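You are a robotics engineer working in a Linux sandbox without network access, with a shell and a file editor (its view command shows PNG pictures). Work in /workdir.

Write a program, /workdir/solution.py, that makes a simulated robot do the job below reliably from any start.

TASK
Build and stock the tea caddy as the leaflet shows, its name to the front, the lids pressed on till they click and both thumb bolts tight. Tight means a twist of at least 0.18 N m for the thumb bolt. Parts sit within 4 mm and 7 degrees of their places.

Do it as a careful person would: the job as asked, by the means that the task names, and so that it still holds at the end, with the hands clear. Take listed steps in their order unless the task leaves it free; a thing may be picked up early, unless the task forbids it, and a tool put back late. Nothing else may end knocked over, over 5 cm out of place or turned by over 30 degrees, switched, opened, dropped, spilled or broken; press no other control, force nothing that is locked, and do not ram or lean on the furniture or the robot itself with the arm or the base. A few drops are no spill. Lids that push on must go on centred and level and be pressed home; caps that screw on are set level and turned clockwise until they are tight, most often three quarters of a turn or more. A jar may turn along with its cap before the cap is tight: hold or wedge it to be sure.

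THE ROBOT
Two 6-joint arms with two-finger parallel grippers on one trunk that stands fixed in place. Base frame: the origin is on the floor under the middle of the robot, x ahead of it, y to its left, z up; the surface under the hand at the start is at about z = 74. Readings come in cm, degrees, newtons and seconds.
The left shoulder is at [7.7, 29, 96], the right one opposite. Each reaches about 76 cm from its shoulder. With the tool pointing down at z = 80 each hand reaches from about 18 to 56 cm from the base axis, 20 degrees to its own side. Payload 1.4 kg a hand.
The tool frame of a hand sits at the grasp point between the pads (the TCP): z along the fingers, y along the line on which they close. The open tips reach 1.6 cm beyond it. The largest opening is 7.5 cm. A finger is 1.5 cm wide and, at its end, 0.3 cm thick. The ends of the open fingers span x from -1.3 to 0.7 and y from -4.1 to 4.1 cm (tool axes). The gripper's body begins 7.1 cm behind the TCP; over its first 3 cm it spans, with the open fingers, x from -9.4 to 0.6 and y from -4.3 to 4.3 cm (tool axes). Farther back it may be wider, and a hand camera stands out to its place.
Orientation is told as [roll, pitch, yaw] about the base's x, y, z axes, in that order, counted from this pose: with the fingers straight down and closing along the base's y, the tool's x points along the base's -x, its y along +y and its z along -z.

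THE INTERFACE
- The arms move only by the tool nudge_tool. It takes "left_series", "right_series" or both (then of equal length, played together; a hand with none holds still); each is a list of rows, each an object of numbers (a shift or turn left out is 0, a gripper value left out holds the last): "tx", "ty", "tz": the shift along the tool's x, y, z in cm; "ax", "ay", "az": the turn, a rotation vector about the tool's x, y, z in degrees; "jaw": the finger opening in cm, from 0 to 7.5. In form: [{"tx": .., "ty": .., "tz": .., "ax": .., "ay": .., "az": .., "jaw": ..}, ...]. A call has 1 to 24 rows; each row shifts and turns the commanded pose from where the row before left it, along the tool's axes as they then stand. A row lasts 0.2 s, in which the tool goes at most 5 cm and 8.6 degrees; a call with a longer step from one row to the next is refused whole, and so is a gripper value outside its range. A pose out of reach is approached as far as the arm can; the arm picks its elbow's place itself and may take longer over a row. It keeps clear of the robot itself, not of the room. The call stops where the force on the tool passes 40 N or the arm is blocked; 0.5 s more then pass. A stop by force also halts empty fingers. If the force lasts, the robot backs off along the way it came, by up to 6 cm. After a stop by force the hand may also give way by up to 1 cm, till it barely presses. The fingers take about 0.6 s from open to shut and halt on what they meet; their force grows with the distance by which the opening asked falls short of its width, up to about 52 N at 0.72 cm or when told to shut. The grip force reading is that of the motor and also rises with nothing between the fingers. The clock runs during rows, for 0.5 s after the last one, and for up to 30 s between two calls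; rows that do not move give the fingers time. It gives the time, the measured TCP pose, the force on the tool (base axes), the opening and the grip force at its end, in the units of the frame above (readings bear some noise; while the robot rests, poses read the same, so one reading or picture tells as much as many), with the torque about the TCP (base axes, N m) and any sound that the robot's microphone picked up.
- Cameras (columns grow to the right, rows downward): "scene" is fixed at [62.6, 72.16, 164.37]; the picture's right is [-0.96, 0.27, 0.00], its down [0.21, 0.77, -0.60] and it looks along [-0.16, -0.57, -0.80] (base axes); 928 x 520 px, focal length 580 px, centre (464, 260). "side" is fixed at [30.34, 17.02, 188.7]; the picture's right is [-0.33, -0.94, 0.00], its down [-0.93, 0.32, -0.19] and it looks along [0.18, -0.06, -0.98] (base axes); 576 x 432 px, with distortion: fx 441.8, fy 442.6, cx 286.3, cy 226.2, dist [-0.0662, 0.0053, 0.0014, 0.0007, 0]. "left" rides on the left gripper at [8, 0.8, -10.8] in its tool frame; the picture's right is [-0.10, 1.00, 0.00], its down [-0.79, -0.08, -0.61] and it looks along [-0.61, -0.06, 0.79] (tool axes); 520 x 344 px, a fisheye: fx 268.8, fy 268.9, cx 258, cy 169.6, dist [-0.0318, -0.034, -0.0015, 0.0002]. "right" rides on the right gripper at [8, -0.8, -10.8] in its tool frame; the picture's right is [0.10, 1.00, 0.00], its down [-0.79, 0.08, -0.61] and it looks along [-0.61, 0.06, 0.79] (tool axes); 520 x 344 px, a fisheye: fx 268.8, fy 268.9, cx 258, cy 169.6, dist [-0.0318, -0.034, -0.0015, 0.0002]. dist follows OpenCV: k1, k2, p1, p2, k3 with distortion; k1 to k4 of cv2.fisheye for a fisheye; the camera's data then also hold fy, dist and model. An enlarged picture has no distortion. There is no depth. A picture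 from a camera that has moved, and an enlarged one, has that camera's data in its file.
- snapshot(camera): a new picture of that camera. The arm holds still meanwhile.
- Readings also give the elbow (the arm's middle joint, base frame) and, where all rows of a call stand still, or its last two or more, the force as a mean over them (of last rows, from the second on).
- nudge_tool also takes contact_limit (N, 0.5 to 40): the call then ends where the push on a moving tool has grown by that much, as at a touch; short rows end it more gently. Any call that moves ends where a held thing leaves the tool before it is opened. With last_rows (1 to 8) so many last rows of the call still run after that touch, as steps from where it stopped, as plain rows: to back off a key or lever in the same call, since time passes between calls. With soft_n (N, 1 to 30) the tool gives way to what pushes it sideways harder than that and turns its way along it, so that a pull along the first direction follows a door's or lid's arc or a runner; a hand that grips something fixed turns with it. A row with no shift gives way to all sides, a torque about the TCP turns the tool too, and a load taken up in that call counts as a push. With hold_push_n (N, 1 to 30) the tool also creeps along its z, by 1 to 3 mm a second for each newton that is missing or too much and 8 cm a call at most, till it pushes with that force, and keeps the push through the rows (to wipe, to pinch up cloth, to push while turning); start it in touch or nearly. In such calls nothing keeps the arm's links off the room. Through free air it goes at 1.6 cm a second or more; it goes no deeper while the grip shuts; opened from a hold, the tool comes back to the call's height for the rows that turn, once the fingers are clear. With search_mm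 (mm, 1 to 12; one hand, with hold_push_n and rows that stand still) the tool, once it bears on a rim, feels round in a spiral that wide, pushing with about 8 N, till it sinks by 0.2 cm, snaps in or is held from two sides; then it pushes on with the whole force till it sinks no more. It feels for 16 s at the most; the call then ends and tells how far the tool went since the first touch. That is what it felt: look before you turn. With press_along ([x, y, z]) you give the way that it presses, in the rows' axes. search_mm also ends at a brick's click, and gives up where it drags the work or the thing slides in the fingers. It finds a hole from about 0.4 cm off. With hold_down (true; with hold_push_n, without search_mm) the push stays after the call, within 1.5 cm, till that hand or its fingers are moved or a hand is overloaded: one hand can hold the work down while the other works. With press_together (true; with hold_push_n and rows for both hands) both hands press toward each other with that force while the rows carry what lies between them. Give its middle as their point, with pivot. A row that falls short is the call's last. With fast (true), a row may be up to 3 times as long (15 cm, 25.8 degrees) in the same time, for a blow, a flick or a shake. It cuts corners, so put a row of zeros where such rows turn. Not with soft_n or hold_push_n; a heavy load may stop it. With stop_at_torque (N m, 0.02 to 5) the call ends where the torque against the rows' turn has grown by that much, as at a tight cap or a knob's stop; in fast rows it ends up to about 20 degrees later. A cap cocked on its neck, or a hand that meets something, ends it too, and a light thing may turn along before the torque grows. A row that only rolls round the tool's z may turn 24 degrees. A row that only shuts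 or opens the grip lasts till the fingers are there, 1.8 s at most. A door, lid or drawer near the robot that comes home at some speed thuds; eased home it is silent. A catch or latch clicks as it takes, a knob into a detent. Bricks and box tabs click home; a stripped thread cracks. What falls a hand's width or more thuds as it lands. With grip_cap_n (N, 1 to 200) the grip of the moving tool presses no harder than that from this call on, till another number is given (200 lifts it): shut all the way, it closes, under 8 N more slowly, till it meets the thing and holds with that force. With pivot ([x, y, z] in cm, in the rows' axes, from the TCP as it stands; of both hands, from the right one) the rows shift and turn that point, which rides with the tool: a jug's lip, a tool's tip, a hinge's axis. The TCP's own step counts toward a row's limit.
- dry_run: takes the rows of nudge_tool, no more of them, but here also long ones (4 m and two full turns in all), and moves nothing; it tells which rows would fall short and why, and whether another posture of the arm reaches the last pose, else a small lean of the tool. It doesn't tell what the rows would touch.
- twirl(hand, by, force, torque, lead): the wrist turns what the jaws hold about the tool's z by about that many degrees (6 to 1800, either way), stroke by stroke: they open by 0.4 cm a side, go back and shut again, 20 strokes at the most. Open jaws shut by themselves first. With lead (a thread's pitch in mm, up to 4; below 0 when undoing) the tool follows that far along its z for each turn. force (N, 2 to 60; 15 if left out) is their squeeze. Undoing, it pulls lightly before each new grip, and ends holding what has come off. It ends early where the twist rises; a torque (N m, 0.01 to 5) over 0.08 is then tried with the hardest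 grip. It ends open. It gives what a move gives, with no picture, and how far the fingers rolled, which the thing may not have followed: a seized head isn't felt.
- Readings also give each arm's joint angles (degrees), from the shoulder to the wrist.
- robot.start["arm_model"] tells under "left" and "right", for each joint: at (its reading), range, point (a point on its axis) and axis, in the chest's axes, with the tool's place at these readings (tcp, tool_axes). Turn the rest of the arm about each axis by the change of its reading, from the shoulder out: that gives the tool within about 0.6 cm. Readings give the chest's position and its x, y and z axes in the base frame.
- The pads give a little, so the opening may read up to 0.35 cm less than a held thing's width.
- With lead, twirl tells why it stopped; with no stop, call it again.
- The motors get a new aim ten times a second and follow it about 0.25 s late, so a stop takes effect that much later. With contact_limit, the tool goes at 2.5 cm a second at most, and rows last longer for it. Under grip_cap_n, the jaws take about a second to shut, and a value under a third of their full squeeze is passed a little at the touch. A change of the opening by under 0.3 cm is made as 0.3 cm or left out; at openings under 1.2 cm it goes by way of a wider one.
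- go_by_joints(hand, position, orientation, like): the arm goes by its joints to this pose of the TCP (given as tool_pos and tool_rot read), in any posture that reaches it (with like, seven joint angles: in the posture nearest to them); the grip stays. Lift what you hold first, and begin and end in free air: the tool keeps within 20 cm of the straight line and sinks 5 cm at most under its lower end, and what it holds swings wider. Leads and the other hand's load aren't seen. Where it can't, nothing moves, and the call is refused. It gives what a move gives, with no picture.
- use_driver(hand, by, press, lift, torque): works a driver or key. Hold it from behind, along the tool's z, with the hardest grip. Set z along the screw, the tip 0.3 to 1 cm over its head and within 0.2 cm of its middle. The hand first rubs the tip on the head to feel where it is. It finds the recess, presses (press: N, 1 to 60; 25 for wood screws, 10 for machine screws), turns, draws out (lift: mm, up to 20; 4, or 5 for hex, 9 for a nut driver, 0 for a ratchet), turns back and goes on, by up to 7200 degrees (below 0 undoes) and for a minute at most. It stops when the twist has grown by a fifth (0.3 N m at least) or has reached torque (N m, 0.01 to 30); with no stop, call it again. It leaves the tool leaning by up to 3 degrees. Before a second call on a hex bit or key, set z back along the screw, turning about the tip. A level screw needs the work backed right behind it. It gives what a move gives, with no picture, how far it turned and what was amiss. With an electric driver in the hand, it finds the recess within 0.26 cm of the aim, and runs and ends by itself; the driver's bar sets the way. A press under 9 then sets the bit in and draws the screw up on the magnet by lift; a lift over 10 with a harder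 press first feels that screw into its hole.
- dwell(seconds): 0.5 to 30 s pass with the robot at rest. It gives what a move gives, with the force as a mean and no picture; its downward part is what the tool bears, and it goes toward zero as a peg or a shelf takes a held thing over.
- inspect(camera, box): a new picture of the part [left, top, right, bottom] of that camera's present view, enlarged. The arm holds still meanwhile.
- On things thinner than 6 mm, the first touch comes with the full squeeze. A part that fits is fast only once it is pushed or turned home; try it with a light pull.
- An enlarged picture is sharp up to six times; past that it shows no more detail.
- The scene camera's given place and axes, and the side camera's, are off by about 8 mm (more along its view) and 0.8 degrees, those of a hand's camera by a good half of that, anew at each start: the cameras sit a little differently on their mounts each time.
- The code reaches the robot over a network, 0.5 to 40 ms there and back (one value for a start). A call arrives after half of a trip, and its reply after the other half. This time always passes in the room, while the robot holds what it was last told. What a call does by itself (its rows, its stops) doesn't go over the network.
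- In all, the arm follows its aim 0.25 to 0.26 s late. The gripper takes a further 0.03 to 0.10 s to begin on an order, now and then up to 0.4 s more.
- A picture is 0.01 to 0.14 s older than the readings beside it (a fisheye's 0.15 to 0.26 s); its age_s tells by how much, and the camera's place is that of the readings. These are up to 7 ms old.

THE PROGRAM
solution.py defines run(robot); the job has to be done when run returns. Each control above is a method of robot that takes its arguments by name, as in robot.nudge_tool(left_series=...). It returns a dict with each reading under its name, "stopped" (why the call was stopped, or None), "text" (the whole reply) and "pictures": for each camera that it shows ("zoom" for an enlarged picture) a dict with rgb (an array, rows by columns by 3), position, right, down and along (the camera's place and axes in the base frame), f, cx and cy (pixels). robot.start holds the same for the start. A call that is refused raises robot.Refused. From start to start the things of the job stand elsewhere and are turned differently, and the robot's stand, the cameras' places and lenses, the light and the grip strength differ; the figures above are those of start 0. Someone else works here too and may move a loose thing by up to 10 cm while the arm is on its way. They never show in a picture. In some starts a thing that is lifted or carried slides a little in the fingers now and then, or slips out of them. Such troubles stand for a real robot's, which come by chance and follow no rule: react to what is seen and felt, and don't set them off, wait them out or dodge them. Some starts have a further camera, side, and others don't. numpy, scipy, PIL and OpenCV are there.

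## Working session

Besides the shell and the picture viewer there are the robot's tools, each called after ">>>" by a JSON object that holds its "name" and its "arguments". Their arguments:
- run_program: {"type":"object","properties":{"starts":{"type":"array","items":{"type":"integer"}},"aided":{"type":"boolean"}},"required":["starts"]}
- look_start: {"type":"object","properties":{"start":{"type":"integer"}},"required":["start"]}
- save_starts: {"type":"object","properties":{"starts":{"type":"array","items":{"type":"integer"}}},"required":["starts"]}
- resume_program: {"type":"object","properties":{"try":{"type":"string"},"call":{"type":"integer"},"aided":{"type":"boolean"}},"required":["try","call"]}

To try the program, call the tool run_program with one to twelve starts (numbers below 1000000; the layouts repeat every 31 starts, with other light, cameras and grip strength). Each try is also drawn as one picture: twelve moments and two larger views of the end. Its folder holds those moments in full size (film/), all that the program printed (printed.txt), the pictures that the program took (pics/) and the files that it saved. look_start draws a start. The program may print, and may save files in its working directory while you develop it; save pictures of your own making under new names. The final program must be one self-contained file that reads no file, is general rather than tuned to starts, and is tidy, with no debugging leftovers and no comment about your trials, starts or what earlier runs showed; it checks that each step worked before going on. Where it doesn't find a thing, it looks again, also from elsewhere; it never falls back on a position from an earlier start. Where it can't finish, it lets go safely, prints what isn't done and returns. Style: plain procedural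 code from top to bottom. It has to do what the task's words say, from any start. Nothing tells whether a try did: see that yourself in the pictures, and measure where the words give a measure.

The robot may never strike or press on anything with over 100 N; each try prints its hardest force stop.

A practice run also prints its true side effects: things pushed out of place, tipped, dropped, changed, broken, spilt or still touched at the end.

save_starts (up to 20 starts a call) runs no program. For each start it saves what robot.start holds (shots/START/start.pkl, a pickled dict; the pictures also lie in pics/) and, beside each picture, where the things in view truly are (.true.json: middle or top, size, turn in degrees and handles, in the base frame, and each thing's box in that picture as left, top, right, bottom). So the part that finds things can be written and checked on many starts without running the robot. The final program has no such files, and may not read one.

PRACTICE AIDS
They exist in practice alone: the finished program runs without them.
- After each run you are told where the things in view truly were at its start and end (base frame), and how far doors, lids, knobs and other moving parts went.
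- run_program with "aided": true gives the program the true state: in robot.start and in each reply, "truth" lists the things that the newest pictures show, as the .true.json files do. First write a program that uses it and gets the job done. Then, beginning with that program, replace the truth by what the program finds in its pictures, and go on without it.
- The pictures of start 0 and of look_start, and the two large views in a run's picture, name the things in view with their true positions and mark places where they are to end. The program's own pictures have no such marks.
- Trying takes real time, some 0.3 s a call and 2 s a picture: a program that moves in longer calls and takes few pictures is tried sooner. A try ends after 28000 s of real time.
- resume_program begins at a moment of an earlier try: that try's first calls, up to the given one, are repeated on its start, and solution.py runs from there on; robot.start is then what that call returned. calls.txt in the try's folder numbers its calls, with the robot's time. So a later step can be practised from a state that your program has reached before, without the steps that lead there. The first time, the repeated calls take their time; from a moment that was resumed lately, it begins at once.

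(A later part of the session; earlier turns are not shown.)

```bash
cd /workdir; awk '/MARK 13/{f=1} f' runs/039_start8/log.txt | cut -c1-260 | grep -v register | head -120
```

```text
621/814 MARK 13 real 1743
621/814 PLAN lid 1.4 right [60. 40.  0.] [0.   0.   2.42] direct 0s
623/822   drive l 28  True dq [-67.09 -67.44  50.38  24.82  -4.63 -22.06] eq [ 0.07 -0.29 -0.39  0.05 -0.02 -0.13] e [ 0.05 -0.04  0.43] F [-0. -1. -1.] o 7.49
624/822   find long rack True [40.36  2.82] [40.38  2.89]
626/831   drive r 36  True dq [ 88.83  72.27 -58.28 -45.03  33.83  75.83] eq [ 0.08 -0.08 -0.18  0.11 -0.2   0.28] e [-0.12  0.08  0.16] F [-1. -4.  0.] o 4.17
627/831 look#126 lid 0.86  ri0.86/40 d [ 0.01 -0.06  0.    0.    0.   -0.  ] at [-21.28 -18.54  -0.     0.     0.    89.37] 
628/833   drive r 6  True dq [-0.    3.41  5.15 -8.48  0.18 -0.09] eq [-0.06 -0.08 -0.    0.22  0.11 -0.03] e [ 0.05 -0.1   0.05] F [-0.  0. -0.] o 4.17
629/833 look#127 lid 0.84  ri0.84/55 d [0.07 0.04 0.   0.   0.   0.  ] at [-21.32 -18.51  -0.     0.     0.    89.4 ] 
630/834   drive r 1  True dq [-0.15  0.33  0.39 -0.84 -0.37 -0.19] eq [ 0.   -0.13  0.21  0.01 -0.29 -0.01] e [-0.1  -0.03  0.  ] F [ 1. -0.  1.] o 4.17
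631/836   drive r 3  True dq [ 0.04  1.87  0.33 -2.29  0.32  0.03] eq [ 0.   -0.15  0.07  0.2   0.11 -0.  ] e [ 0.   -0.08  0.08] F [-1.  1.  0.] o 4.17
633/838   drive r 3  True dq [-0.03 -1.55 -0.5   2.05 -0.02 -0.02] eq [-0.05  0.51 -0.24  0.22 -0.16 -0.02] e [-0.03 -0.13 -0.43] F [ 2.  3. -1.] o 1.65
634/838 look#128 lid 0.37 x2 ri0.37/47 d [ 0.    0.02  0.01 -0.    0.11  0.  ] at [-21.13 -18.7    0.8   -0.4    0.51  89.35] 
636/845   drive r 25  True dq [-30.51 -16.21   9.05   7.04  -0.18  -1.35] eq [-0.06 -0.2   0.7  -0.29 -0.24  0.03] e [-0.07 -0.2   0.06] F [ 0. -0.  1.] o 1.65
638/845 look#129 lid 0.49 x2 ri0.31/40 sc0.62/56 d [-0.05 -0.09  0.14 -0.54  0.35 -0.02] at [ 2.87  2.85 11.15 -0.77  0.52 60.18] 
639/845 look#130 camomile 0.84  ri0.84/435 d [ 0.    0.02  0.   -0.13 -0.06 -0.  ] at [ 2.8   2.98  1.2  -0.13 -0.06 15.  ] true [2.8 2.9 1.2] yaw -96 tilt 0
640/848   drive r 3  True dq [ 0.07  0.93  3.66 -5.39  0.22  0.13] eq [-0.02  0.29 -0.88  0.89 -0.15  0.07] e [0.02 0.02 0.07] F [0. 0. 1.] o 1.65
642/848 look#131 lid 0.51 x2 ri0.35/39 sc0.64/49 d [ 0.    0.02  0.05 -1.59  0.7  -0.  ] at [ 2.76  3.    9.13 -1.87  1.01 59.96] 
643/851   drive r 1  True dq [ 0.   -1.98  5.04 -5.23  0.03 -0.02] eq [ 0.06  0.23  0.53 -0.39  0.24  0.1 ] e [-0.12 -0.12 -0.5 ] F [ 3.  1. -1.] o 1.65
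644/852   drive r 1  True dq [-0.02 -0.22 -0.6   0.47 -0.21 -0.1 ] eq [-0.01 -0.3   0.4  -0.37 -0.15 -0.01] e [-0.02  0.03  0.12] F [-1. -0. -2.] o 1.65
646/852 look#132 lid 0.51 x2 ri0.36/40 sc0.74/26 d [-0.   -0.   -0.01 -0.24  0.06  0.  ] at [ 2.8   2.96  9.11 -0.09 -0.05 60.  ] 
647/854   drive r 4 T True dq [-0.05  0.76  1.35 -2.28 -0.12  0.06] eq [ 0.09 -0.35 -0.34 -0.56 -0.13  0.01] e [0.3  0.34 0.7 ] F [0. 0. 2.] o 1.65
648/854   TEXT nudge_tool the right tool went since the first touch: [0.13, 0.18, -0.11]
648/873   press 8 {'search_mm': 4} [ 0.79  0.4  -0.37] [0.7, 1.8, 8.4]
649/875   press 1 {} [-0.04 -0.13  0.06] [-0.2, -0.6, 6.6]
651/875 look#133 lid 0.57 x2 ri0.44/25 sc0.71/22 d [-0.09 -0.14 -0.07 -0.27  0.2   0.  ] at [ 1.67  4.33  8.71 10.81 -4.63 60.23] 
654/880   drive r 2  True dq [ 0.1  -0.3  -0.18 -2.14  0.01  0.21] eq [0.15 0.21 0.26 2.04 0.15 0.01] e [-0.73 -0.35 -0.98] F [2. 0. 2.] o 1.65
654/880   drive r 2  True dq [ 0.03 -0.97  1.4  -3.53 -0.18  0.27] eq [0.15 0.2  0.27 2.01 0.17 0.03] e [-0.73 -0.35 -0.98] F [2. 0. 2.] o 1.65
654/880   drive r 2  True dq [-0.01 -1.19 -0.7   1.9  -0.01 -0.01] eq [0.18 0.16 0.32 1.92 0.2  0.09] e [-0.73 -0.35 -0.98] F [2. 0. 2.] o 1.65
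656/880 look#134 lid 0.76  ri0.65/29 sc0.81/21 d [ 0.   -0.01  0.02 -1.49  0.81 -0.  ] at [ 2.38  3.54  8.73  6.84 -2.74 60.52] 
657/882   drive r 2  True dq [  0.31   2.37 -10.05  14.92   1.18   0.05] eq [-0.08  0.65  0.13 -1.47 -0.15 -0.15] e [ 0.29  0.11 -0.39] F [-3. -2.  2.] o 1.65
658/883   drive r 1  True dq [ 0.12 -0.64 -0.12  1.39  0.25  0.2 ] eq [-0.04  0.56 -0.51  0.13  0.14  0.18] e [ 0.12 -0.   -0.26] F [2. 0. 1.] o 1.65
659/884   drive r 1  True dq [ 0.04 -0.56  0.51 -0.13 -0.14 -0.17] eq [-0.16  0.47 -0.34  0.05 -0.05 -0.14] e [ 0.14 -0.11 -0.26] F [3. 4. 1.] o 1.65
660/885   drive r 1  True dq [ 0.16 -0.47  0.34 -0.05  0.05  0.14] eq [-0.02  0.22  0.24  1.12  0.06  0.09] e [-0.45 -0.34 -0.64] F [4. 1. 1.] o 1.65
661/886   drive r 1  True dq [ 0.02 -0.22 -0.24 -1.13 -0.06 -0.09] eq [-0.18  0.1   0.24  1.15  0.05 -0.04] e [-0.34 -0.48 -0.52] F [ 3.  2. -1.] o 1.65
663/886 look#135 lid 0.61 x4 ri0.61/39 d [ 0.   -0.    0.01  0.12 -0.11 -0.  ] at [ 3.15  2.51  8.46 -1.31  0.76 59.8 ] 
664/888   drive r 1  True dq [ 0.02 -0.33  0.18 -1.48 -0.09 -0.13] eq [-0.04  0.36  0.47  0.29 -0.07  0.03] e [-0.33 -0.25 -0.74] F [2. 2. 0.] o 1.65
665/889   drive r 1  True dq [ 0.05 -0.35 -0.5  -0.26  0.08 -0.02] eq [-0.03  0.44  0.19  0.58 -0.01  0.11] e [-0.31 -0.24 -0.7 ] F [-1. -0. -1.] o 1.65
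666/890   drive r 1  True dq [ 0.04 -0.43 -0.2  -0.58  0.01 -0.1 ] eq [ 0.03  0.45 -0.39  1.46  0.16  0.09] e [-0.33 -0.24 -0.54] F [-1.  0. -1.] o 1.65
667/891   drive r 1  True dq [-0.03 -0.44  0.37 -1.44 -0.16 -0.08] eq [0.02 0.34 0.03 0.93 0.06 0.07] e [-0.35 -0.22 -0.58] F [ 2.  2. -1.] o 1.65
668/892   drive r 1  True dq [-0.02 -0.33 -0.05 -0.92 -0.06 -0.06] eq [0.02 0.28 0.09 0.83 0.17 0.07] e [-0.32 -0.23 -0.54] F [ 2.  1. -1.] o 1.65
670/892 look#136 lid 0.59 x4 ri0.59/37 d [ 0.01  0.01  0.    0.07 -0.05 -0.  ] at [ 3.14  2.63  8.5  -0.99  0.36 59.85] 
671/894   drive r 1  True dq [ 0.03 -0.21 -0.23 -0.71 -0.19  0.04] eq [-0.05  0.16  0.21  0.47 -0.12 -0.07] e [-0.23 -0.19 -0.41] F [ 2.  0. -0.] o 1.65
672/895   drive r 1  True dq [ 0.06 -0.16 -0.22 -0.46  0.12  0.07] eq [-0.04  0.14  0.1   0.52  0.3  -0.06] e [-0.15 -0.25 -0.32] F [ 1.  1. -2.] o 1.65
673/896   drive r 1  True dq [ 0.04 -0.13 -0.1  -0.51 -0.3   0.06] eq [-0.02  0.05 -0.13  0.31 -0.04 -0.14] e [-0.03 -0.05 -0.04] F [ 0.  1. -2.] o 1.65
674/896   drive r 1  True dq [ 0.03 -0.05  0.13 -0.3   0.05  0.15] eq [-0.11  0.12 -0.16  0.36 -0.2   0.02] e [-0.03 -0.08 -0.1 ] F [ 2. -1.  0.] o 1.65
675/897   drive r 1  True dq [ 0.11 -0.12  0.16 -0.36  0.2  -0.02] eq [ 0.05  0.05  0.18  0.1  -0.03 -0.01] e [-0.14 -0.02 -0.19] F [ 3.  0. -0.] o 1.65
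677/897 look#137 lid 0.50 x2 ri0.49/41 sc0.54/23 d [-0.01 -0.03 -0.   -0.02 -0.03 -0.  ] at [ 2.93  2.82  8.83 -0.19  0.02 59.84] 
678/900   drive r 3 T True dq [-0.01  0.95  0.46 -1.7  -0.18 -0.07] eq [-0.04 -0.49 -0.24 -0.2  -0.24  0.06] e [0.22 0.2  0.7 ] F [-2. -1.  2.] o 1.65
679/900   TEXT nudge_tool the right tool went since the first touch: [0.19, 0.1, 0.1] | stopped in row 3 (right hand): the arm was blocked; the commanded pose is now the measured one
679/920   press 8 {'search_mm': 4} [1.25 0.97 0.02] [0.2, -0.5, 0.4]
680/922   press 1 {} [ 0.08  0.02 -0.08] [-0.9, 0.5, 1.8]
682/922 look#138 lid 0.76  ri0.64/31 sc0.92/24 d [-0.05 -0.09  0.04 -2.7   1.54 -0.  ] at [ 1.07  4.9   8.94 11.6  -4.42 60.47] 
683/923   drive r 1  True dq [-0.01 -1.07 -0.43  1.51 -0.01 -0.01] eq [ 0.01  0.94  0.29 -0.93  0.03 -0.09] e [-0.04 -0.05 -0.88] F [ 1. -0. -1.] o 1.65
685/923 look#139 lid 0.73  ri0.58/32 sc0.92/24 d [-0.01 -0.03  0.   -1.1   0.61  0.01] at [ 1.17  4.78  8.96 10.16 -3.9  60.53] 
686/926   drive r 3  True dq [ 0.13 -0.83 -7.19 18.76  1.53 -0.58] eq [ 0.08  0.26  0.2  -0.8   0.36 -0.24] e [ 0.14 -0.03 -0.18] F [ 0. -0. -1.] o 1.65
687/926   drive r 1  True dq [ 0.04 -0.28 -0.11  0.64 -0.1   0.35] eq [-0.17  0.19 -0.    1.05 -0.19  0.24] e [-0.27 -0.3  -0.46] F [-0.  0. -0.] o 1.65
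688/928   drive r 1  True dq [ 0.18 -0.19  0.01 -1.06  0.21 -0.24] eq [0.02 0.16 0.03 0.77 0.23 0.15] e [-0.23 -0.2  -0.38] F [ 3.  2. -1.] o 1.65
689/928   drive r 1  True dq [-0.02 -0.16 -0.03 -0.78 -0.22 -0.15] eq [-0.04  0.17 -0.02  0.8   0.04 -0.03] e [-0.21 -0.21 -0.37] F [ 2.  1. -1.] o 1.65
690/929   drive r 1  True dq [ 0.04 -0.17  0.02 -0.81 -0.04  0.03] eq [-0.06  0.11  0.17  0.18  0.12  0.01] e [-0.09 -0.17 -0.27] F [ 2.  1. -0.] o 1.65
692/929 look#140 lid 0.50 x2 ri0.41/34 sc0.63/24 d [-0.01 -0.04 -0.   -0.14  0.09  0.  ] at [ 3.08  2.91  8.72 -0.72  0.3  59.92] 
693/931   drive r 1  True dq [ 0.2  -0.37  0.48 -0.98  0.08  0.1 ] eq [ 0.01  0.24  0.08  0.35 -0.07 -0.11] e [-0.18 -0.1  -0.39] F [ 2.  2. -1.] o 1.65
694/932   drive r 1  True dq [-0.   -0.24 -0.09 -0.34  0.07  0.11] eq [-0.14  0.22 -0.09  0.33 -0.05 -0.01] e [-0.02 -0.17 -0.25] F [ 1.  0. -1.] o 1.65
695/933   drive r 1  True dq [ 0.14 -0.22  0.08 -0.32  0.06  0.01] eq [ 0.07  0.16 -0.05  0.06  0.04  0.06] e [-0.06  0.04 -0.14] F [ 2.  1. -2.] o 1.65
696/934   drive r 1  True dq [-0.07 -0.15  0.04 -0.05 -0.03 -0.06] eq [ 0.04  0.12 -0.12  0.26  0.01  0.04] e [-0.06  0.01 -0.11] F [ 0.  1. -0.] o 1.65
697/935   drive r 1  True dq [-0.04 -0.12  0.12 -0.26 -0.01 -0.04] eq [ 0.03  0.   -0.04  0.2   0.    0.03] e [-0.06  0.   -0.03] F [ 2.  1. -0.] o 1.65
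699/935 look#141 lid 0.54 x2 ri0.52/39 sc0.57/26 d [ 0.   -0.01 -0.03  0.25 -0.19 -0.  ] at [ 2.87  2.93  8.97  0.23 -0.18 59.9 ] 
700/938   drive r 4 T True dq [ 0.03  1.18  0.14 -1.13 -0.05 -0.05] eq [-0.04 -0.62  0.2  -0.78  0.06  0.08] e [0.25 0.12 0.7 ] F [-1.  0.  1.] o 1.65
701/938   TEXT nudge_tool the right tool went since the first touch: [0.14, 0.22, -0.13] | stopped in row 3 (right hand): the arm was blocked; the commanded pose is now the measured one
701/956   press 8 {'search_mm': 4} [ 0.78  0.62 -0.27] [-0.7, 0.0, 1.7]
702/958   press 1 {} [-0.    0.01 -0.01] [0.0, -1.3, 2.7]
704/958 look#142 lid 0.46 x2 ri0.34/25 sc0.57/28 d [-0.12 -0.2   0.12  0.42 -0.27  0.  ] at [ 1.84  4.32  8.75 13.57 -7.27 58.29] 
706/962   drive r 1  True dq [ 0.02 -1.   -0.34  0.85  0.05 -0.03] eq [ 0.02  0.29  0.24 -0.04  0.01  0.  ] e [-0.15 -0.08 -0.45] F [ 0. -1. -2.] o 1.65
706/962   drive r 2  True dq [-0.01 -1.45 -0.36  1.82 -0.01 -0.01] eq [ 0.03  0.29  0.24 -0.03  0.01  0.  ] e [-0.15 -0.08 -0.45] F [ 0. -1. -2.] o 1.65
708/962 look#143 lid 0.62 x2 ri0.52/45 sc0.78/27 d [-0.1  -0.08 -0.05 -9.95  5.43  0.02] at [ 1.93  4.04  9.26  3.13 -1.76 59.09] 
709/964   drive r 2  True dq [-0.45 -1.74  0.56  4.69 -1.22 -0.58] eq [ 0.05 -0.2   0.14  0.13 -0.08 -0.4 ] e [-0.08 -0.01  0.08] F [ 1.  2. -0.] o 1.65
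710/965   drive r 1  True dq [-0.03  0.23 -0.14 -0.14  0.13  0.43] eq [ 0.08 -0.15 -0.02  0.33 -0.01 -0.01] e [-0.09  0.04  0.06] F [-2. -0. -1.] o 1.65
711/966   drive r 1  True dq [-0.08  0.16  0.02 -0.33  0.01  0.01] eq [ 0.1  -0.04  0.12  0.07 -0.08 -0.06] e [-0.13  0.06 -0.07] F [-1. -1. -0.] o 1.65
712/967   drive r 1  True dq [-0.1   0.04 -0.12 -0.07  0.08  0.06] eq [-0.04 -0.05 -0.14  0.55  0.06 -0.01] e [-0.03 -0.09 -0.03] F [ 1. -0. -1.] o 1.65
713/968   drive r 1  True dq [ 0.04  0.05  0.14 -0.55 -0.06  0.02] eq [ 0.01 -0.09 -0.04  0.39  0.02 -0.05] e [-0.06 -0.04 -0.01] F [0. 1. 0.] o 1.65
715/968 look#144 lid 0.55 x2 ri0.53/41 sc0.58/25 d [-0.   -0.04  0.04 -0.13  0.09  0.01] at [ 2.75  2.82  9.06 -0.47  0.1  60.16] 
716/970   drive r 1  True dq [-0.12  0.12  0.34 -0.98  0.03  0.04] eq [-0.   -0.07  0.24  0.25 -0.04 -0.06] e [-0.15 -0.1  -0.17] F [-1. -0.  1.] o 1.65
717/970   drive r 1  True dq [ 0.01  0.08 -0.25 -0.24  0.05  0.06] eq [ 0.06 -0.1   0.24 -0.44  0.02 -0.01] e [-0.02  0.05  0.07] F [-2. -1. -0.] o 1.65
719/970 look#145 lid 0.62 x2 ri0.63/39 sc0.61/26 d [-0.   -0.02  0.   -0.01  0.01  0.  ] at [ 2.77  2.96  9.09  0.2  -0.18 60.12] 
720/973   drive r 3 T True dq [ 0.02  1.41  0.24 -1.47  0.14  0.03] eq [ 0.02 -0.4  -0.22 -0.45  0.22 -0.06] e [0.3  0.13 0.7 ] F [-1. -1.  1.] o 1.65
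721/973   TEXT nudge_tool the right tool went since the first touch: [0.3, 0.36, 0.19] | stopped in row 3 (right hand): the arm was blocked; the commanded pose is now the measured one
721/992   press 8 {'search_mm': 4} [1.03 0.7  0.05] [0.4, 0.3, 0.4]
722/994   press 1 {} [ 0.08  0.06 -0.22] [-1.1, -1.0, 2.4]
725/994 look#146 lid 0.88  ri0.92/6 sc0.83/36 si0.93/33 d [-0.05  0.    0.01 -3.93  2.34  0.  ] at [ 1.55  4.94  8.87 10.99 -5.74 57.92] 
728/998   drive r 2  True dq [ 0.03 -0.3  -0.14 -1.38 -0.02  0.03] eq [-0.   -0.02  0.02  0.81 -0.04 -0.02] e [-0.12 -0.08 -0.31] F [-0.  0. -1.] o 1.65
728/998   drive r 1  True dq [ 0.02 -1.29 -0.02  1.01  0.03  0.  ] eq [ 0.01 -0.01  0.01  0.79 -0.01  0.01] e [-0.12 -0.08 -0.31] F [-0.  0. -1.] o 1.65
728/998   drive r 1  True dq [-0.01 -1.59  0.1   1.49 -0.01 -0.  ] eq [ 0.01 -0.01  0.01  0.79 -0.01  0.01] e [-0.12 -0.08 -0.31] F [-0.  0. -1.] o 1.65
731/998 look#147 lid 0.86  ri0.75/29 sc0.87/35 si0.94/32 d [ 0.01 -0.   -0.04 -1.79  0.99  0.02] at [ 1.68  4.76  9.42  8.22 -4.66 58.19] 
732/1001   drive r 3  True dq [-0.61 -4.66 -0.88 14.92 -2.2  -0.29] eq [-0.    0.12  0.48 -0.8  -0.02 -0.43] e [-0.03 -0.1  -0.13] F [-0. -1. -2.] o 1.65
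733/1002   drive r 1  True dq [ 0.09 -0.09 -0.47  0.77  0.19  0.44] eq [ 0.05 -0.1   0.05  0.02 -0.11  0.2 ] e [-0.06  0.07  0.05] F [ 0.  0. -2.] o 1.65
734/1003   drive r 1  True dq [-0.04  0.1  -0.05 -0.02  0.12 -0.2 ] eq [-0.06 -0.09  0.11  0.16  0.13 -0.01] e [-0.01 -0.13 -0.05] F [-1. -1.  1.] o 1.65
735/1004   drive r 1  True dq [ 0.06  0.09 -0.11 -0.16 -0.12  0.01] eq [ 0.06  0.08 -0.29  0.29 -0.06  0.04] e [0.01 0.11 0.01] F [-1. -1.  0.] o 1.65
736/1005   drive r 1  True dq [-0.06 -0.08  0.29 -0.29  0.06 -0.04] eq [ 0.04 -0.01  0.05 -0.26  0.    0.1 ] e [0.01 0.06 0.07] F [ 2.  1. -2.] o 1.65
738/1005 look#148 lid 0.57 x2 ri0.54/38 sc0.61/28 d [-0.03 -0.05  0.01  0.02 -0.06 -0.  ] at [ 2.74  2.98  9.07  0.19 -0.   60.17] 
739/1007   drive r 3 T True dq [ 0.05  1.5   0.27 -1.68  0.26 -0.05] eq [-0.06 -0.08  0.2  -0.39 -0.05 -0.01] e [ 0.02 -0.04  0.1 ] F [0. 0. 0.] o 1.65
740/1008   drive r 2 T True dq [ 0.07  0.7  -0.18 -0.23  0.06  0.02] eq [-0.07 -0.42 -0.22  0.15 -0.17  0.01] e [0.16 0.08 0.52] F [-4. -0.  2.] o 1.65
741/1008   TEXT nudge_tool stopped in row 4 (right hand): the arm was blocked; the commanded pose is now the measured one
741/1010   lean False e [ 0.    3.64  2.44  9.34 -0.04  0.04] dp [0.05 0.05 0.09] [0.4, 0.8, 0.5]
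742/1011   lean True e [-0.03 -0.04  0.08 -0.04 -0.04  0.03] dp [0.01 0.03 0.  ] [-0.5, -0.2, 0.2]
743/1011   TEXT nudge_tool stopped in row 4 (right hand): the arm was blocked; the commanded pose is now the measured one
743/1013   lean False e [-0.02  3.66  2.12  8.53 -0.07  0.01] dp [0.04 0.09 0.15] [-0.1, 1.0, -0.8]
744/1014   lean True e [-0.08  0.06 -0.44  0.68  0.    0.07] dp [-0.09  0.05  0.01] [-0.5, -0.4, 0.2]
745/1015   drive r 2  True dq [-0.02 -2.5  -0.32  2.83 -0.02 -0.01] eq [-0.02  0.35  0.06  1.17 -0.05  0.05] e [-0.31 -0.22 -0.8 ] F [ 1.  0. -2.] o 1.65
747/1015 look#149 lid 0.52 x2 ri0.52/39 sc0.52/26 d [-0.01 -0.02  0.01 -0.13 -0.02 -0.  ] at [ 2.97  2.71  8.95 -0.81  0.36 60.17] 
748/1017   drive r 1  True dq [ 0.06  0.44 -0.03 -1.38  0.23  0.09] eq [-0.06 -0.36  0.05  0.48 -0.02 -0.05] e [-0.03 -0.09  0.16] F [-1. -2.  1.] o 1.65
749/1018   drive r 1  True dq [ 0.06  0.36 -0.06 -0.47  0.02  0.06] eq [-0.01  0.25  0.05  0.07 -0.04 -0.2 ] e [-0.07 -0.07 -0.3 ] F [-1.  0.  1.] o 1.65
750/1019   drive r 1  True dq [ 0.01 -0.25 -0.05 -0.06  0.04  0.2 ] eq [-0.    0.11  0.07  0.17 -0.15 -0.15] e [-0.1  -0.04 -0.22] F [ 1.  0. -1.] o 1.65
751/1020   drive r 1  True dq [ 0.   -0.11 -0.07 -0.17  0.14  0.16] eq [-0.   -0.05  0.15 -0.05  0.13  0.  ] e [-0.03 -0.07 -0.04] F [ 1.  1. -2.] o 1.65
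752/1021   drive r 1  True dq [ 0.    0.05 -0.16  0.05 -0.13 -0.  ] eq [ 0.01  0.01  0.17 -0.13 -0.06 -0.04] e [-0.06 -0.02 -0.08] F [-1.  0. -0.] o 1.65
754/1021 look#150 lid 0.61 x2 ri0.58/36 sc0.64/29 d [ 0.   -0.01  0.01  0.31 -0.25 -0.01] at [ 2.86  2.92  9.02  0.22 -0.31 59.95] 
755/1023   drive r 3 T True dq [-0.01  1.6  -0.25 -1.11 -0.1   0.09] eq [-0.05 -0.17 -0.1   0.21 -0.19  0.03] e [0.03 0.02 0.16] F [0. 1. 1.] o 1.65
756/1024   drive r 2 T True dq [ 0.06  0.77  0.12 -0.82  0.2  -0.02] eq [-0.1  -0.43 -0.02 -0.21  0.17  0.  ] e [ 0.21 -0.04  0.52] F [-1. -0.  3.] o 1.65
757/1024   TEXT nudge_tool stopped in row 4 (right hand): the arm was blocked; the commanded pose is now the measured one
757/1026   lean False e [-0.03  3.63  2.36  9.53 -0.17 -0.01] dp [0.04 0.05 0.09] [-0.4, -0.7, 0.6]
758/1027   lean True e [-0.03  0.02 -0.13  0.31 -0.05  0.04] dp [-0.    0.02  0.04] [-0.6, 0.5, 0.4]
759/1027   TEXT nudge_tool stopped in row 4 (right hand): the arm was blocked; the commanded pose is now the measured one
```

```bash
cd /workdir; ls runs | tail -22 | tr '\n' ' '; echo; for r in runs/039_start5 runs/039_start12 runs/039_start13 runs/039_start8; do echo $r; grep -E "PLAN lid|lean|heard|blocked" $r/log.txt | awk '/PLAN lid/{f=1} f' | cut -c1-170 | head -34; done
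```

```text
030_start0 030_start3 030_start5 030_start8 031_start0 031_start1 031_start10 031_start3 032_start3 033_start0 034_start0 034_start10 034_start11 034_start3 035_start3 036_start3 037_start3 038_start3 039_start12 039_start13 039_start5 039_start8 
runs/039_start5
526/728 PLAN lid 0.7 left [ 0. 10.  0.] [-0.   -0.    2.26] direct 1s
557/763   lean True e [-0.04  2.84  1.42  0.9  -0.03 -0.03] dp [-0.08  0.   -0.1 ] [1.1, -1.0, 9.2]
558/764   lean True e [0.05 3.71 2.02 1.1  0.09 0.06] dp [-0.08  0.04 -0.13] [1.7, -0.4, 11.0]
559/765   lean True e [-0.03  4.54  2.58  1.38  0.1   0.08] dp [-0.12 -0.01 -0.22] [0.9, -0.6, 13.9]
560/766   lean True e [-0.09  5.34  3.14  1.57  0.09  0.02] dp [-0.19 -0.04 -0.32] [-0.2, 0.2, 14.7]
561/768   lean True e [-0.04  6.31  3.56  1.94  0.09  0.08] dp [-0.19  0.01 -0.36] [1.6, -0.4, 19.0]
562/768   TEXT nudge_tool heard: snap
562/769   lean True e [-0.08  7.09  4.03  2.36  0.18  0.03] dp [-0.22 -0.05 -0.52] [0.6, -0.2, 21.2]
563/770   lean True e [-0.12  0.04 -0.01 -0.04 -0.   -0.02] dp [-0.05 -0.08  0.04] [-0.9, -0.1, -0.6]
566/773 PLAN lid 1.0 left [45. 10.  0.] [0.   0.   2.26] direct 1s
589/804   lean True e [-0.09  2.75  1.79  0.61 -0.    0.04] dp [-0.11 -0.05 -0.15] [-0.3, 1.1, 7.2]
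590/805   lean True e [-0.03  3.76  2.14  1.06 -0.04  0.  ] dp [-0.1  -0.   -0.23] [0.5, 0.6, 9.7]
591/806   lean True e [-0.03  4.61  2.84  1.23 -0.08  0.01] dp [-0.1  -0.   -0.29] [1.8, -1.2, 14.1]
592/807   lean True e [-0.02  5.54  3.35  1.39 -0.01  0.04] dp [-0.17  0.03 -0.36] [-2.0, 1.1, 14.4]
593/808   lean True e [-0.08  6.42  3.94  1.65 -0.04  0.08] dp [-0.2  -0.01 -0.45] [0.4, 0.3, 18.3]
594/808   TEXT nudge_tool heard: snap
594/809   lean True e [-0.07  7.24  4.35  2.03 -0.07  0.1 ] dp [-0.24  0.03 -0.65] [1.9, -0.7, 20.7]
595/810   lean True e [-0.06  0.3  -0.61  0.41  0.09 -0.06] dp [-0.1  -0.04 -0.02] [0.3, -0.6, 0.7]
598/813 PLAN lid 1.5 right [75. 45.  0.] [-0.    0.    2.42] direct 0s
628/858   lean True e [0.03 3.05 2.18 7.12 0.3  0.12] dp [-0.09 -0.16 -0.18] [-0.3, 0.2, 8.4]
629/859   lean True e [-0.03  4.03  2.93  8.49  0.29  0.1 ] dp [-0.14 -0.19 -0.26] [-0.5, 0.1, 9.2]
630/860   lean True e [-0.01  4.89  3.2   9.43  0.47  0.08] dp [-0.14 -0.2  -0.45] [-1.4, -1.2, 12.9]
631/862   lean True e [-0.06  5.89  3.77  9.75  0.56  0.1 ] dp [-0.16 -0.18 -0.51] [-2.2, -1.7, 17.3]
632/862   TEXT nudge_tool heard: snap
632/863   lean True e [ 0.03  6.8   3.84 11.05  0.81 -0.36] dp [-0.16 -0.21 -0.68] [-5.1, -3.0, 18.4]
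633/864   lean True e [-0.01 -0.22 -0.45  1.27  0.1  -0.46] dp [ 0.05  0.1  -0.12] [-1.2, -0.6, -0.7]
runs/039_start12
485/618 PLAN lid 0.4 left [ 0. 10. -0.] [ 0.   -0.    2.26] direct 1s
514/650   lean True e [-0.02  2.53  1.51  0.03  0.02  0.08] dp [-0.08 -0.01 -0.1 ] [-1.3, 0.5, 6.5]
515/652   lean True e [ 0.04  3.32  2.07  0.01 -0.02  0.05] dp [-0.08  0.04 -0.15] [-1.3, 0.0, 9.2]
516/653   lean True e [-0.02  4.1   2.62 -0.01 -0.04  0.09] dp [-0.11  0.01 -0.2 ] [-1.1, -0.4, 12.5]
517/654   lean True e [-0.08  4.96  3.07  0.11 -0.06  0.13] dp [-0.13 -0.03 -0.25] [-0.5, -0.4, 15.9]
518/654   TEXT nudge_tool heard: snap
518/655   lean True e [ 0.01  5.75  3.4   0.31 -0.1   0.12] dp [-0.15  0.06 -0.39] [0.1, 0.4, 17.9]
519/656   lean True e [-0.05 -0.21  0.12 -0.11 -0.01  0.05] dp [-0.03 -0.01 -0.1 ] [-1.7, -0.8, -1.3]
522/658 PLAN lid 0.6 left [ 0. 10.  0.] [-0.    0.    2.26] direct 0s
561/700   lean True e [-0.02  2.72  1.57 -0.    0.01 -0.02] dp [-0.07  0.02 -0.07] [0.6, -0.1, 7.6]
562/701   lean True e [-0.08  3.64  2.    0.14  0.03  0.02] dp [-0.1  -0.02 -0.12] [1.6, -0.7, 12.3]
563/702   lean True e [-0.16  4.62  2.3   0.35  0.01 -0.06] dp [-0.16 -0.06 -0.18] [2.4, -0.1, 14.3]
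564/703   lean True e [-0.09  5.49  2.84  0.33  0.02 -0.09] dp [-0.16  0.   -0.22] [0.4, -1.1, 15.3]
565/703   TEXT nudge_tool heard: snap
565/704   lean True e [-0.11  6.37  3.11  0.67 -0.07 -0.01] dp [-0.17  0.02 -0.37] [-0.8, 0.6, 18.3]
566/705   lean True e [-0.06  0.17 -0.38  0.3  -0.11 -0.06] dp [-0.04 -0.   -0.03] [1.6, -1.1, -0.9]
569/708 PLAN lid 1.8 right [105.  50.   0.] [ 0.   -0.    2.41] direct 0s
606/758   lean True e [-0.02  3.11  2.3   7.55 -0.44 -0.06] dp [-0.18 -0.07 -0.24] [1.0, 0.4, 8.8]
607/759   lean True e [-0.05  4.1   2.93  8.76 -0.84 -0.14] dp [-0.19 -0.11 -0.34] [-0.9, -1.0, 11.9]
608/760   lean True e [-0.09  5.12  3.45  9.2  -0.9  -0.08] dp [-0.25 -0.07 -0.44] [-2.6, -1.7, 15.4]
609/761   lean True e [-0.02  6.13  3.97  9.51 -1.12 -0.1 ] dp [-0.25 -0.16 -0.57] [-4.4, -3.0, 18.8]
610/761   TEXT nudge_tool heard: snap
610/762   lean True e [-0.02  7.11  4.32 10.13 -1.3  -0.14] dp [-0.3  -0.2  -0.75] [-5.5, -3.0, 20.4]
611/763   lean True e [ 0.02  0.12 -0.85  1.43 -0.07 -0.16] dp [ 0.02 -0.01 -0.04] [-0.8, -1.9, -1.0]
runs/039_start13
639/851 PLAN lid 0.8 left [15. 20. -0.] [0.   0.   2.35] direct 1s
669/902   lean True e [0.18 3.01 1.95 1.75 0.3  0.06] dp [-0.11  0.16 -0.13] [-3.1, 1.1, 12.2]
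670/903   lean True e [0.15 3.56 3.41 1.73 0.23 0.02] dp [-0.1   0.17 -0.2 ] [-4.7, 1.1, 15.7]
671/903   TEXT nudge_tool heard: snap
671/904   lean True e [ 0.09  4.52  4.    2.25  0.25 -0.04] dp [-0.21  0.14 -0.32] [-5.1, 0.4, 18.9]
672/905   lean True e [ 0.04 -0.54  0.88 -0.94  0.06  0.05] dp [-0.07  0.03 -0.1 ] [-2.7, 0.4, 6.5]
677/910 PLAN lid 0.9 left [15. 20.  0.] [-0.   -0.    2.35] direct 0s
746/994   lean True e [-0.09  3.24  1.59  1.8   0.07 -0.03] dp [-0.14 -0.02 -0.15] [-1.1, 0.4, 9.5]
747/995   lean True e [-0.15  4.24  2.21  2.39  0.01 -0.11] dp [-0.17 -0.04 -0.22] [2.4, 0.1, 13.4]
748/996   lean True e [-0.14  5.3   2.79  2.97  0.17 -0.11] dp [-0.21 -0.05 -0.27] [-1.6, 0.0, 14.4]
749/996   TEXT nudge_tool heard: snap
749/997   lean True e [-0.14  6.46  2.93  3.87  0.12 -0.13] dp [-0.28 -0.01 -0.42] [0.2, -0.2, 20.1]
750/998   lean True e [ 0.01 -0.04 -0.19  0.13 -0.13 -0.08] dp [-0.03  0.05 -0.12] [-2.8, 1.2, 2.9]
753/1000 PLAN lid 1.2 left [15. 25.  0.] [0.   0.   2.38] direct 0s
790/1042   lean True e [-0.01  3.33  1.92  3.05  0.27 -0.04] dp [-0.13  0.08 -0.14] [-1.0, -0.2, 7.9]
791/1043   lean True e [0.03 4.48 2.41 4.16 0.56 0.09] dp [-0.19  0.12 -0.21] [0.8, 0.4, 10.2]
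792/1045   lean True e [-0.02  5.5   3.2   5.05  0.65  0.03] dp [-0.25  0.1  -0.27] [0.2, 0.3, 13.7]
793/1046   lean True e [-0.08  6.64  3.63  6.17  0.78  0.07] dp [-0.36  0.09 -0.39] [-0.8, 0.0, 16.4]
794/1046   TEXT nudge_tool heard: snap
794/1047   lean True e [0.02 7.32 4.95 6.56 0.85 0.09] dp [-0.39  0.23 -0.52] [-1.8, -0.1, 17.8]
795/1048   lean True e [-0.    0.25 -0.67  0.61  0.07  0.08] dp [-0.02  0.02 -0.04] [-1.1, 0.2, -1.6]
runs/039_start8
554/735 PLAN lid 0.7 left [15. 15.  0.] [0.   0.   2.31] direct 1s
580/767   lean True e [ 0.04  3.06  1.64  2.28  0.41 -0.04] dp [-0.07  0.11 -0.26] [-1.7, 1.4, 7.1]
581/768   lean True e [ 0.01  4.02  2.24  3.05  0.59 -0.12] dp [-0.09  0.09 -0.38] [0.4, 0.0, 9.8]
582/769   lean True e [ 0.07  4.86  3.04  3.44  0.72 -0.13] dp [-0.17  0.19 -0.51] [-1.5, 0.5, 12.6]
583/770   lean True e [ 0.01  5.91  3.51  4.25  0.92 -0.14] dp [-0.23  0.15 -0.61] [-0.3, -0.7, 14.5]
584/770   TEXT nudge_tool heard: snap
584/771   lean True e [ 0.04  6.91  3.91  5.17  1.01 -0.17] dp [-0.25  0.21 -0.77] [1.1, -0.4, 18.4]
585/772   lean True e [-0.03  0.22 -0.54  0.3  -0.04  0.16] dp [-0.08  0.02 -0.05] [-0.5, -0.3, 0.0]
588/775 PLAN lid 0.9 left [ 0. 20. -0.] [-0.   -0.    2.35] direct 1s
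613/806   lean True e [ 0.09  3.18  1.87  3.19  0.52 -0.03] dp [-0.07  0.16 -0.23] [-1.4, 0.4, 6.8]
614/807   lean True e [ 0.09  4.17  2.51  4.14  0.8  -0.07] dp [-0.18  0.18 -0.37] [-1.7, 1.2, 9.9]
615/808   lean True e [ 0.05  4.96  3.65  4.9   0.87 -0.14] dp [-0.16  0.17 -0.44] [1.0, -1.0, 15.4]
616/809   lean True e [ 0.01  6.    4.21  5.79  0.97 -0.11] dp [-0.3   0.23 -0.59] [0.3, -0.3, 15.4]
617/809   TEXT nudge_tool heard: snap
617/810   lean True e [ 0.01  6.92  4.82  6.94  1.2  -0.05] dp [-0.34  0.25 -0.79] [0.6, -1.2, 18.6]
618/811   lean True e [-0.02  0.01  0.01 -0.33 -0.15  0.17] dp [-0.11  0.07 -0.01] [-2.2, 1.0, -1.3]
621/814 PLAN lid 1.4 right [60. 40.  0.] [0.   0.   2.42] direct 0s
679/900   TEXT nudge_tool the right tool went since the first touch: [0.19, 0.1, 0.1] | stopped in row 3 (right hand): the arm was blocked; the commanded pose is now the 
701/938   TEXT nudge_tool the right tool went since the first touch: [0.14, 0.22, -0.13] | stopped in row 3 (right hand): the arm was blocked; the commanded pose is now t
721/973   TEXT nudge_tool the right tool went since the first touch: [0.3, 0.36, 0.19] | stopped in row 3 (right hand): the arm was blocked; the commanded pose is now the
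741/1008   TEXT nudge_tool stopped in row 4 (right hand): the arm was blocked; the commanded pose is now the measured one
741/1010   lean False e [ 0.    3.64  2.44  9.34 -0.04  0.04] dp [0.05 0.05 0.09] [0.4, 0.8, 0.5]
742/1011   lean True e [-0.03 -0.04  0.08 -0.04 -0.04  0.03] dp [0.01 0.03 0.  ] [-0.5, -0.2, 0.2]
743/1011   TEXT nudge_tool stopped in row 4 (right hand): the arm was blocked; the commanded pose is now the measured one
743/1013   lean False e [-0.02  3.66  2.12  8.53 -0.07  0.01] dp [0.04 0.09 0.15] [-0.1, 1.0, -0.8]
744/1014   lean True e [-0.08  0.06 -0.44  0.68  0.    0.07] dp [-0.09  0.05  0.01] [-0.5, -0.4, 0.2]
757/1024   TEXT nudge_tool stopped in row 4 (right hand): the arm was blocked; the commanded pose is now the measured one
757/1026   lean False e [-0.03  3.63  2.36  9.53 -0.17 -0.01] dp [0.04 0.05 0.09] [-0.4, -0.7, 0.6]
758/1027   lean True e [-0.03  0.02 -0.13  0.31 -0.05  0.04] dp [-0.    0.02  0.04] [-0.6, 0.5, 0.4]
759/1027   TEXT nudge_tool stopped in row 4 (right hand): the arm was blocked; the commanded pose is now the measured one
759/1029   lean False e [0.05 3.62 2.47 7.73 0.09 0.05] dp [0.03 0.05 0.1 ] [-1.2, 0.5, 0.4]
760/1030   lean True e [ 0.02 -0.03 -0.03  0.27  0.2   0.07] dp [0.01 0.06 0.09] [-1.0, 0.1, -0.6]
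```

```bash
cd /workdir; for r in 035 036 037 038; do echo == $r; cut -c1-220 runs/${r}_start3/printed.txt | head -30; done; grep -E "lean|heard|blocked" runs/038_start3/log.txt | cut -c1-170 | head -30
```

```text
== 035
lead [ 0.    0.39  0.25  0.62  0.04 -0.  ] q0 [33.56 48.14 70.08 25.22 85.49 -6.05] aim-q [-0.02  1.08  1.11 -1.07  0.05  0.06]
0 True cmd [ 0.    1.18  0.76  1.85  0.12 -0.  ] dq [-0.01  0.11  0.03 -0.05  0.01 -0.01] dp [-0.01 -0.02 -0.12] F [-0.6, 0.1, 4.7] M [0.03, 0.07, 0.01] None  [([49.8, -0.5, 76.0], 0), ([53.2, 2.1, 78.9], 0)]
1 True cmd [0.01 2.28 1.49 3.74 0.23 0.01] dq [-0.02 -0.03  0.55 -0.53  0.05  0.07] dp [-0.04 -0.06 -0.21] F [0.8, 0.6, 10.1] M [-0.02, 0.13, 0.01] None  [([49.8, -0.5, 76.0], 0), ([53.2, 2.1, 78.9], 0)]
2 True cmd [ 0.02  3.48  1.86  5.96  0.31 -0.04] dq [ 0.04  0.05  0.55 -0.4   0.04  0.01] dp [-0.12 -0.05 -0.31] F [-0.8, -0.2, 9.7] M [0.06, 0.08, -0.01] None  [([49.8, -0.5, 76.0], 0), ([53.2, 2.1, 78.9], 0)]
3 True cmd [-0.01  4.63  2.23  8.1   0.4  -0.05] dq [ 0.15  0.19  0.45 -0.15  0.14  0.08] dp [-0.23 -0.02 -0.42] F [-0.9, 0.4, 11.8] M [0.05, 0.03, 0.03] None  [([49.8, -0.5, 76.0], 0), ([53.2, 2.1, 78.9], 0)]
4 True cmd [-0.11  5.67  2.67 10.06  0.42 -0.1 ] dq [0.02 0.18 0.61 0.01 0.06 0.04] dp [-0.29 -0.18 -0.54] F [-1.8, -0.8, 14.8] M [0.04, -0.02, 0.07] None  [([49.8, -0.5, 76.0], 0), ([53.2, 2.1, 78.9], 0)]
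5 False cmd [-0.13  6.72  3.   11.91  0.49 -0.13] dq [-0.04  0.14 -0.21  0.07 -0.06  0.05] dp [ 0.05  0.02 -0.02] F [-1.7, -1.1, 5.3] M [0.02, 0.04, 0.0] stopped in row 2 (right hand): the arm was blocked; the commanded 
back dq [-0.04  0.14 -0.21  0.07 -0.06  0.05] dp [ 0.05  0.02 -0.02] F [-1.7, -1.1, 5.3] stopped in row 2 (right hand): the arm was blocked; the commanded pose is now the measured one [([49.8, -0.5, 76.0], 0), ([53.2, 2.
Traceback (most recent call last):
  File "solution.py", line 2407, in run
    for k in (13,14): print(k,seats[k]['kind'],fill(seats[k],seats),flush=True)
                                               ~~~~^^^^^^^^^^^^^^^^
  File "solution.py", line 2377, in fill
    ok=_fill(seat,seats); mark([s is seat for s in seats].index(True)); return ok
  File "solution.py", line 2006, in fill
    reached = carry_out(move)
  File "solution.py", line 1981, in carry_out
    if seat and place(thing["on"], seat):
                ~~~~~^^^^^^^^^^^^^^^^^^^
  File "solution.py", line 1865, in place
    return seat is not None and insert(hand, seat, early) and let_go(hand, seat)
                                ~~~~~~^^^^^^^^^^^^^^^^^^^
  File "solution.py", line 1835, in insert
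    if click_home(hand) if thing["kind"] == "lid" and sunk else off_seat(thing, seat)[1] < early + 0.35:
       ~~~~~~~~~~^^^^^^
  File "solution.py", line 2403, in click_home
== 036
7 True dq [-0.04  0.15  0.03  0.03 -0.1  -0.05] dp [-0.04 -0.04 -0.17] F [-0.9, -1.2, 8.9] None  [0, 0] []
11 True dq [0.07 0.27 0.03 0.09 0.08 0.02] dp [-0.11 -0.03 -0.3 ] F [-1.5, -1.1, 13.3] None  [0, 0] []
15 True dq [ 0.07  0.29  0.29 -0.07 -0.07 -0.07] dp [-0.19 -0.04 -0.44] F [-1.0, -0.2, 16.5] None  [0, 0] []
19 True dq [-0.02  0.44  0.22  0.36 -0.11 -0.09] dp [-0.28 -0.19 -0.61] F [-3.3, -1.1, 20.2] None  [0, 0] []
23 False dq [ 0.02  0.03  0.35 -0.37 -0.09  0.02] dp [-0.06  0.02 -0.17] F [-0.4, 0.2, 4.6] stopped in row 3 (right hand): the arm was blocked; the commanded pose is now the measured one heard: snap [0, 0] []
relax False dq [ 0.03 -0.05  0.3  -0.24 -0.08  0.02] dp [-0.07  0.02 -0.09] F [0.7, 0.6, 1.8] None heard: snap [0, 0] []
13 lid True
7 True dq [ 0.03  0.08 -0.17  0.39 -0.03 -0.12] dp [-0.07 -0.01 -0.05] F [-6.8, -4.4, 13.4] None  [0, 0] []
11 True dq [-0.14  0.33 -0.55  1.01 -0.52 -0.31] dp [-0.11 -0.07 -0.17] F [-5.2, -3.0, 15.1] None  [0, 0] []
15 True dq [-0.02  0.57 -0.76  1.67 -0.51 -0.34] dp [-0.32 -0.07 -0.4 ] F [-5.1, -2.5, 19.4] None heard: snap [0, 0] []
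back True dq [-0.22  0.57 -1.52  1.92 -0.58 -0.36] dp [ 0.04 -0.04 -0.  ] F [-5.8, -2.6, 6.9] None heard: snap [0, 0] []
relax True dq [-0.19  0.48 -1.59  2.08 -0.63 -0.41] dp [ 0.02 -0.01  0.09] F [-3.0, -1.6, 3.2] None heard: snap [0, 0] []
14 lid True
== 037
case (60, 53) 40 0 0 q0 [-22.84  57.23  82.95  -5.58  89.92  -0.38] z 75.30999999999999 lead [ 0.    0.4   0.25  0.8  -0.    0.  ]
  last F 7.5 eq [ 0.07  2.96  1.34  6.31 -0.02 -0.01] pos 6.6 rot 10.6 [-1.8, -0.9, 13.8] dq [-0.07  0.08  0.5  -0.28  0.02  0.02] 
  then 9.0 stopped in row 2 (left hand): the arm was blocked (hand on something outside); the commanded pose is now the measured one
case (60, 53) 40 0.3 0 q0 [-23.79  57.12  84.22  -8.01  87.81  -1.02] z 75.27000000000001 lead [ 0.    0.36  0.17  0.49  0.03 -0.01]
  last F 9.0 eq [ 0.03  3.25  0.86  5.    0.11 -0.44] pos 6.0 rot 9.1 [-1.8, -1.9, 13.1] dq [-0.02 -0.    0.69 -0.59  0.12  0.39] 
  then 10.5 stopped in row 2 (left hand): the arm was blocked (hand on something outside); the commanded pose is now the measured one
case (60, 53) 40 0.6 0 q0 [-23.33  58.42  78.46   0.52  89.54  -0.39] z 75.37999999999997 lead [ 0.    0.32  0.1   0.04  0.   -0.  ]
  last F 30.0 eq [0.   8.92 1.06 3.6  0.08 0.02] pos 11.4 rot 13.6 [-15.5, -6.4, 30.9] dq [ 0.02  0.59  1.84 -2.53  0.04 -0.06] 
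  then 31.5 stopped in row 2 (left hand): the arm was blocked (hand on something outside); the commanded pose is now the measured one
case (60, 53) 40 0.3 1 q0 [-23.57  56.77  85.84 -10.42  89.39   0.62] z 75.25 lead [ 0.    0.36  0.17  0.52  0.01 -0.  ]
  last F 6.0 eq [0.19 2.2  0.15 4.13 0.31 0.58] pos 4.0 rot 6.5 [-1.5, -0.9, 10.1] dq [-0.19 -0.04  0.88 -1.03 -0.26 -0.6 ] 
  then 7.5 stopped in row 2 (left hand): the arm was blocked (hand on something outside); the commanded pose is now the measured one
case (60, 53) 40 0.6 1 q0 [-23.08  58.54  78.05   1.    89.91  -0.21] z 75.39 lead [-0.    0.32  0.1   0.03  0.   -0.  ]
  last F 28.5 eq [ 0.05  8.49  1.23  2.94  0.08 -0.04] pos 10.8 rot 12.7 [-14.6, -6.3, 31.1] dq [-0.05  0.56  1.53 -2.08 -0.07  0.04] 
  then 30.0 stopped in row 2 (left hand): the arm was blocked (hand on something outside); the commanded pose is now the measured one
case (46, 54) 10 0 0 q0 [-30.94  55.91  72.95  41.14  89.79  -0.63] z 75.67 lead [ 0.    0.32  0.16 -0.01  0.   -0.  ]
  last F 28.5 eq [-0.11  7.91  4.48 -0.63 -0.02 -0.11] pos 9.4 rot 11.8 [-1.7, -0.3, 31.1] dq [0.11 1.19 0.15 0.36 0.03 0.1 ] 
  then 30.0 stopped in row 2 (left hand): the arm was blocked (hand on something outside); the commanded pose is now the measured one
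case (46, 54) 10 0 1 q0 [-30.99  55.61  73.48  40.6   89.64   0.2 ] z 75.69 lead [ 0.    0.32  0.16 -0.    0.01 -0.  ]
  last F 31.5 eq [ 0.07  9.24  4.2   0.38  0.11 -0.08] pos 10.5 rot 13.8 [-0.4, 0.7, 30.9] dq [-0.07  0.81  0.93 -0.44  0.1   0.03] 
  then 33.0 stopped in row 1 (left hand): the arm was blocked (hand on something outside); the commanded pose is now the measured one
== 038
13 lid True
14 lid True
604/882   lean True e [-0.09  3.31  2.3   5.02  0.44  0.04] dp [-0.18 -0.   -0.24] [0.3, 1.0, 8.7]
605/883   lean True e [-0.07  4.49  2.89  6.67  0.48 -0.02] dp [-0.27 -0.11 -0.35] [-1.0, -0.4, 12.3]
606/884   lean True e [-0.01  5.64  3.51  8.3   0.66 -0.03] dp [-0.35 -0.22 -0.48] [-1.7, -1.2, 13.6]
607/886   lean True e [0.06 6.74 4.18 8.54 0.83 0.03] dp [-0.31 -0.27 -0.58] [-1.0, -0.3, 16.6]
608/886   TEXT nudge_tool heard: snap
608/887   lean True e [-0.06  7.83  4.57  8.78  0.86 -0.07] dp [-0.45 -0.24 -0.82] [-0.8, -1.3, 20.0]
609/888   lean True e [ 0.07  0.35 -0.81  0.65  0.14 -0.12] dp [-0.06 -0.05 -0.04] [-0.9, -0.9, 1.5]
636/926   lean True e [ 0.02  3.24  2.19  6.01 -0.1  -0.03] dp [-0.16 -0.1  -0.17] [-0.7, -0.5, 7.0]
637/927   lean True e [ 0.01  4.27  2.9   7.85 -0.13 -0.05] dp [-0.29 -0.17 -0.32] [-1.6, -0.4, 10.2]
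638/928   lean True e [-0.04  5.31  3.54  8.54 -0.21 -0.1 ] dp [-0.32 -0.14 -0.41] [-1.3, -0.9, 13.3]
639/928   TEXT nudge_tool heard: snap
639/929   lean True e [-0.06  6.36  3.88  9.   -0.27 -0.12] dp [-0.39 -0.16 -0.61] [-1.5, -1.0, 18.6]
640/930   lean True e [-0.06  0.2  -0.39  0.29 -0.11 -0.12] dp [-0.07 -0.02  0.  ] [-0.6, -1.0, -0.2]
```

```bash
cd /workdir; cat recs.py; python3 recs.py runs/039_start8 739 743 | cut -c1-400 | head -40; sed -n '738,744p' runs/039_start8/calls.txt | cut -c1-400
```

```text
import pickle,sys,numpy as np
f=open(sys.argv[1]+'/rec.pkl','rb'); a,b=int(sys.argv[2]),int(sys.argv[3])
while True:
    try: op=pickle.load(f)
    except EOFError: break
    if a<=op.get('calls',-1)+1<=b:
        for n,c,r in op['replies']:
            side=[k[:-7] for k in op['kw'] if k.endswith('_series')]
            if side:
                s=side[0]; rows=op['kw'][s+'_series']; print(op['calls']+1,n,s,r['time'],r[s+'_tool_pos'],r[s+'_tool_rot'],r[s+'_opening'],r[s+'_ft_force'],r['stopped'],len(rows),[[round(x.get(k,0),1) for k in('tx','ty','tz')] for x in rows[:9]])
            if len(sys.argv)>4 and r.get('truth'):
                L=r['truth']; L=L.get('things',L) if isinstance(L,dict) else L
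                print('   ',op['calls']+1,[{k:v for k,v in t.items() if k!='box'} for t in L if sys.argv[4] in t['name']])
739 nudge_tool right 1007.1 [55.49, 1.08, 83.33] [1.2, -64.2, 28.6] 1.65 [0.0, 0.1, 0.0] None 4 [[2.0, -0.2, 0.5], [0.3, 0.0, 0.2], [0.4, -0.0, 0.1], [0.0, 0.0, 0.0]]
740 nudge_tool right 1008.2 [55.63, 1.2, 83.35] [1.4, -64.4, 28.5] 1.65 [-3.7, -0.5, 2.0] None 3 [[-0.4, 0.1, 0.2], [-0.1, 0.0, 0.2], [0.0, 0.0, 0.0]]
741 nudge_tool right 1010.1 [55.68, 1.25, 83.44] [1.4, -64.7, 28.6] 1.65 [0.4, 0.8, 0.5] stopped in row 4 (right hand): the arm was blocked; the commanded pose is now the measured one 4 [[4.2, -0.1, -0.8], [4.3, -0.1, -0.3], [0.0, 0.0, 0.0], [0.0, 0.0, 0.0]]
742 nudge_tool right 1011.0 [55.64, 1.23, 83.35] [1.3, -64.4, 28.6] 1.65 [-0.5, -0.2, 0.2] None 2 [[0.1, -0.0, -0.0], [0.0, 0.0, 0.0]]
743 nudge_tool right 1012.8 [55.68, 1.3, 83.49] [1.4, -65.1, 28.6] 1.65 [-0.1, 1.0, -0.8] stopped in row 4 (right hand): the arm was blocked; the commanded pose is now the measured one 4 [[4.3, -0.1, -0.5], [4.3, -0.1, -0.0], [0.0, 0.0, 0.0], [0.0, 0.0, 0.0]]
738 1004.8 s inspect
739 1007.1 s nudge_tool
740 1008.2 s nudge_tool
741 1010.1 s nudge_tool
742 1011.0 s nudge_tool
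743 1012.8 s nudge_tool
744 1013.8 s nudge_tool
```

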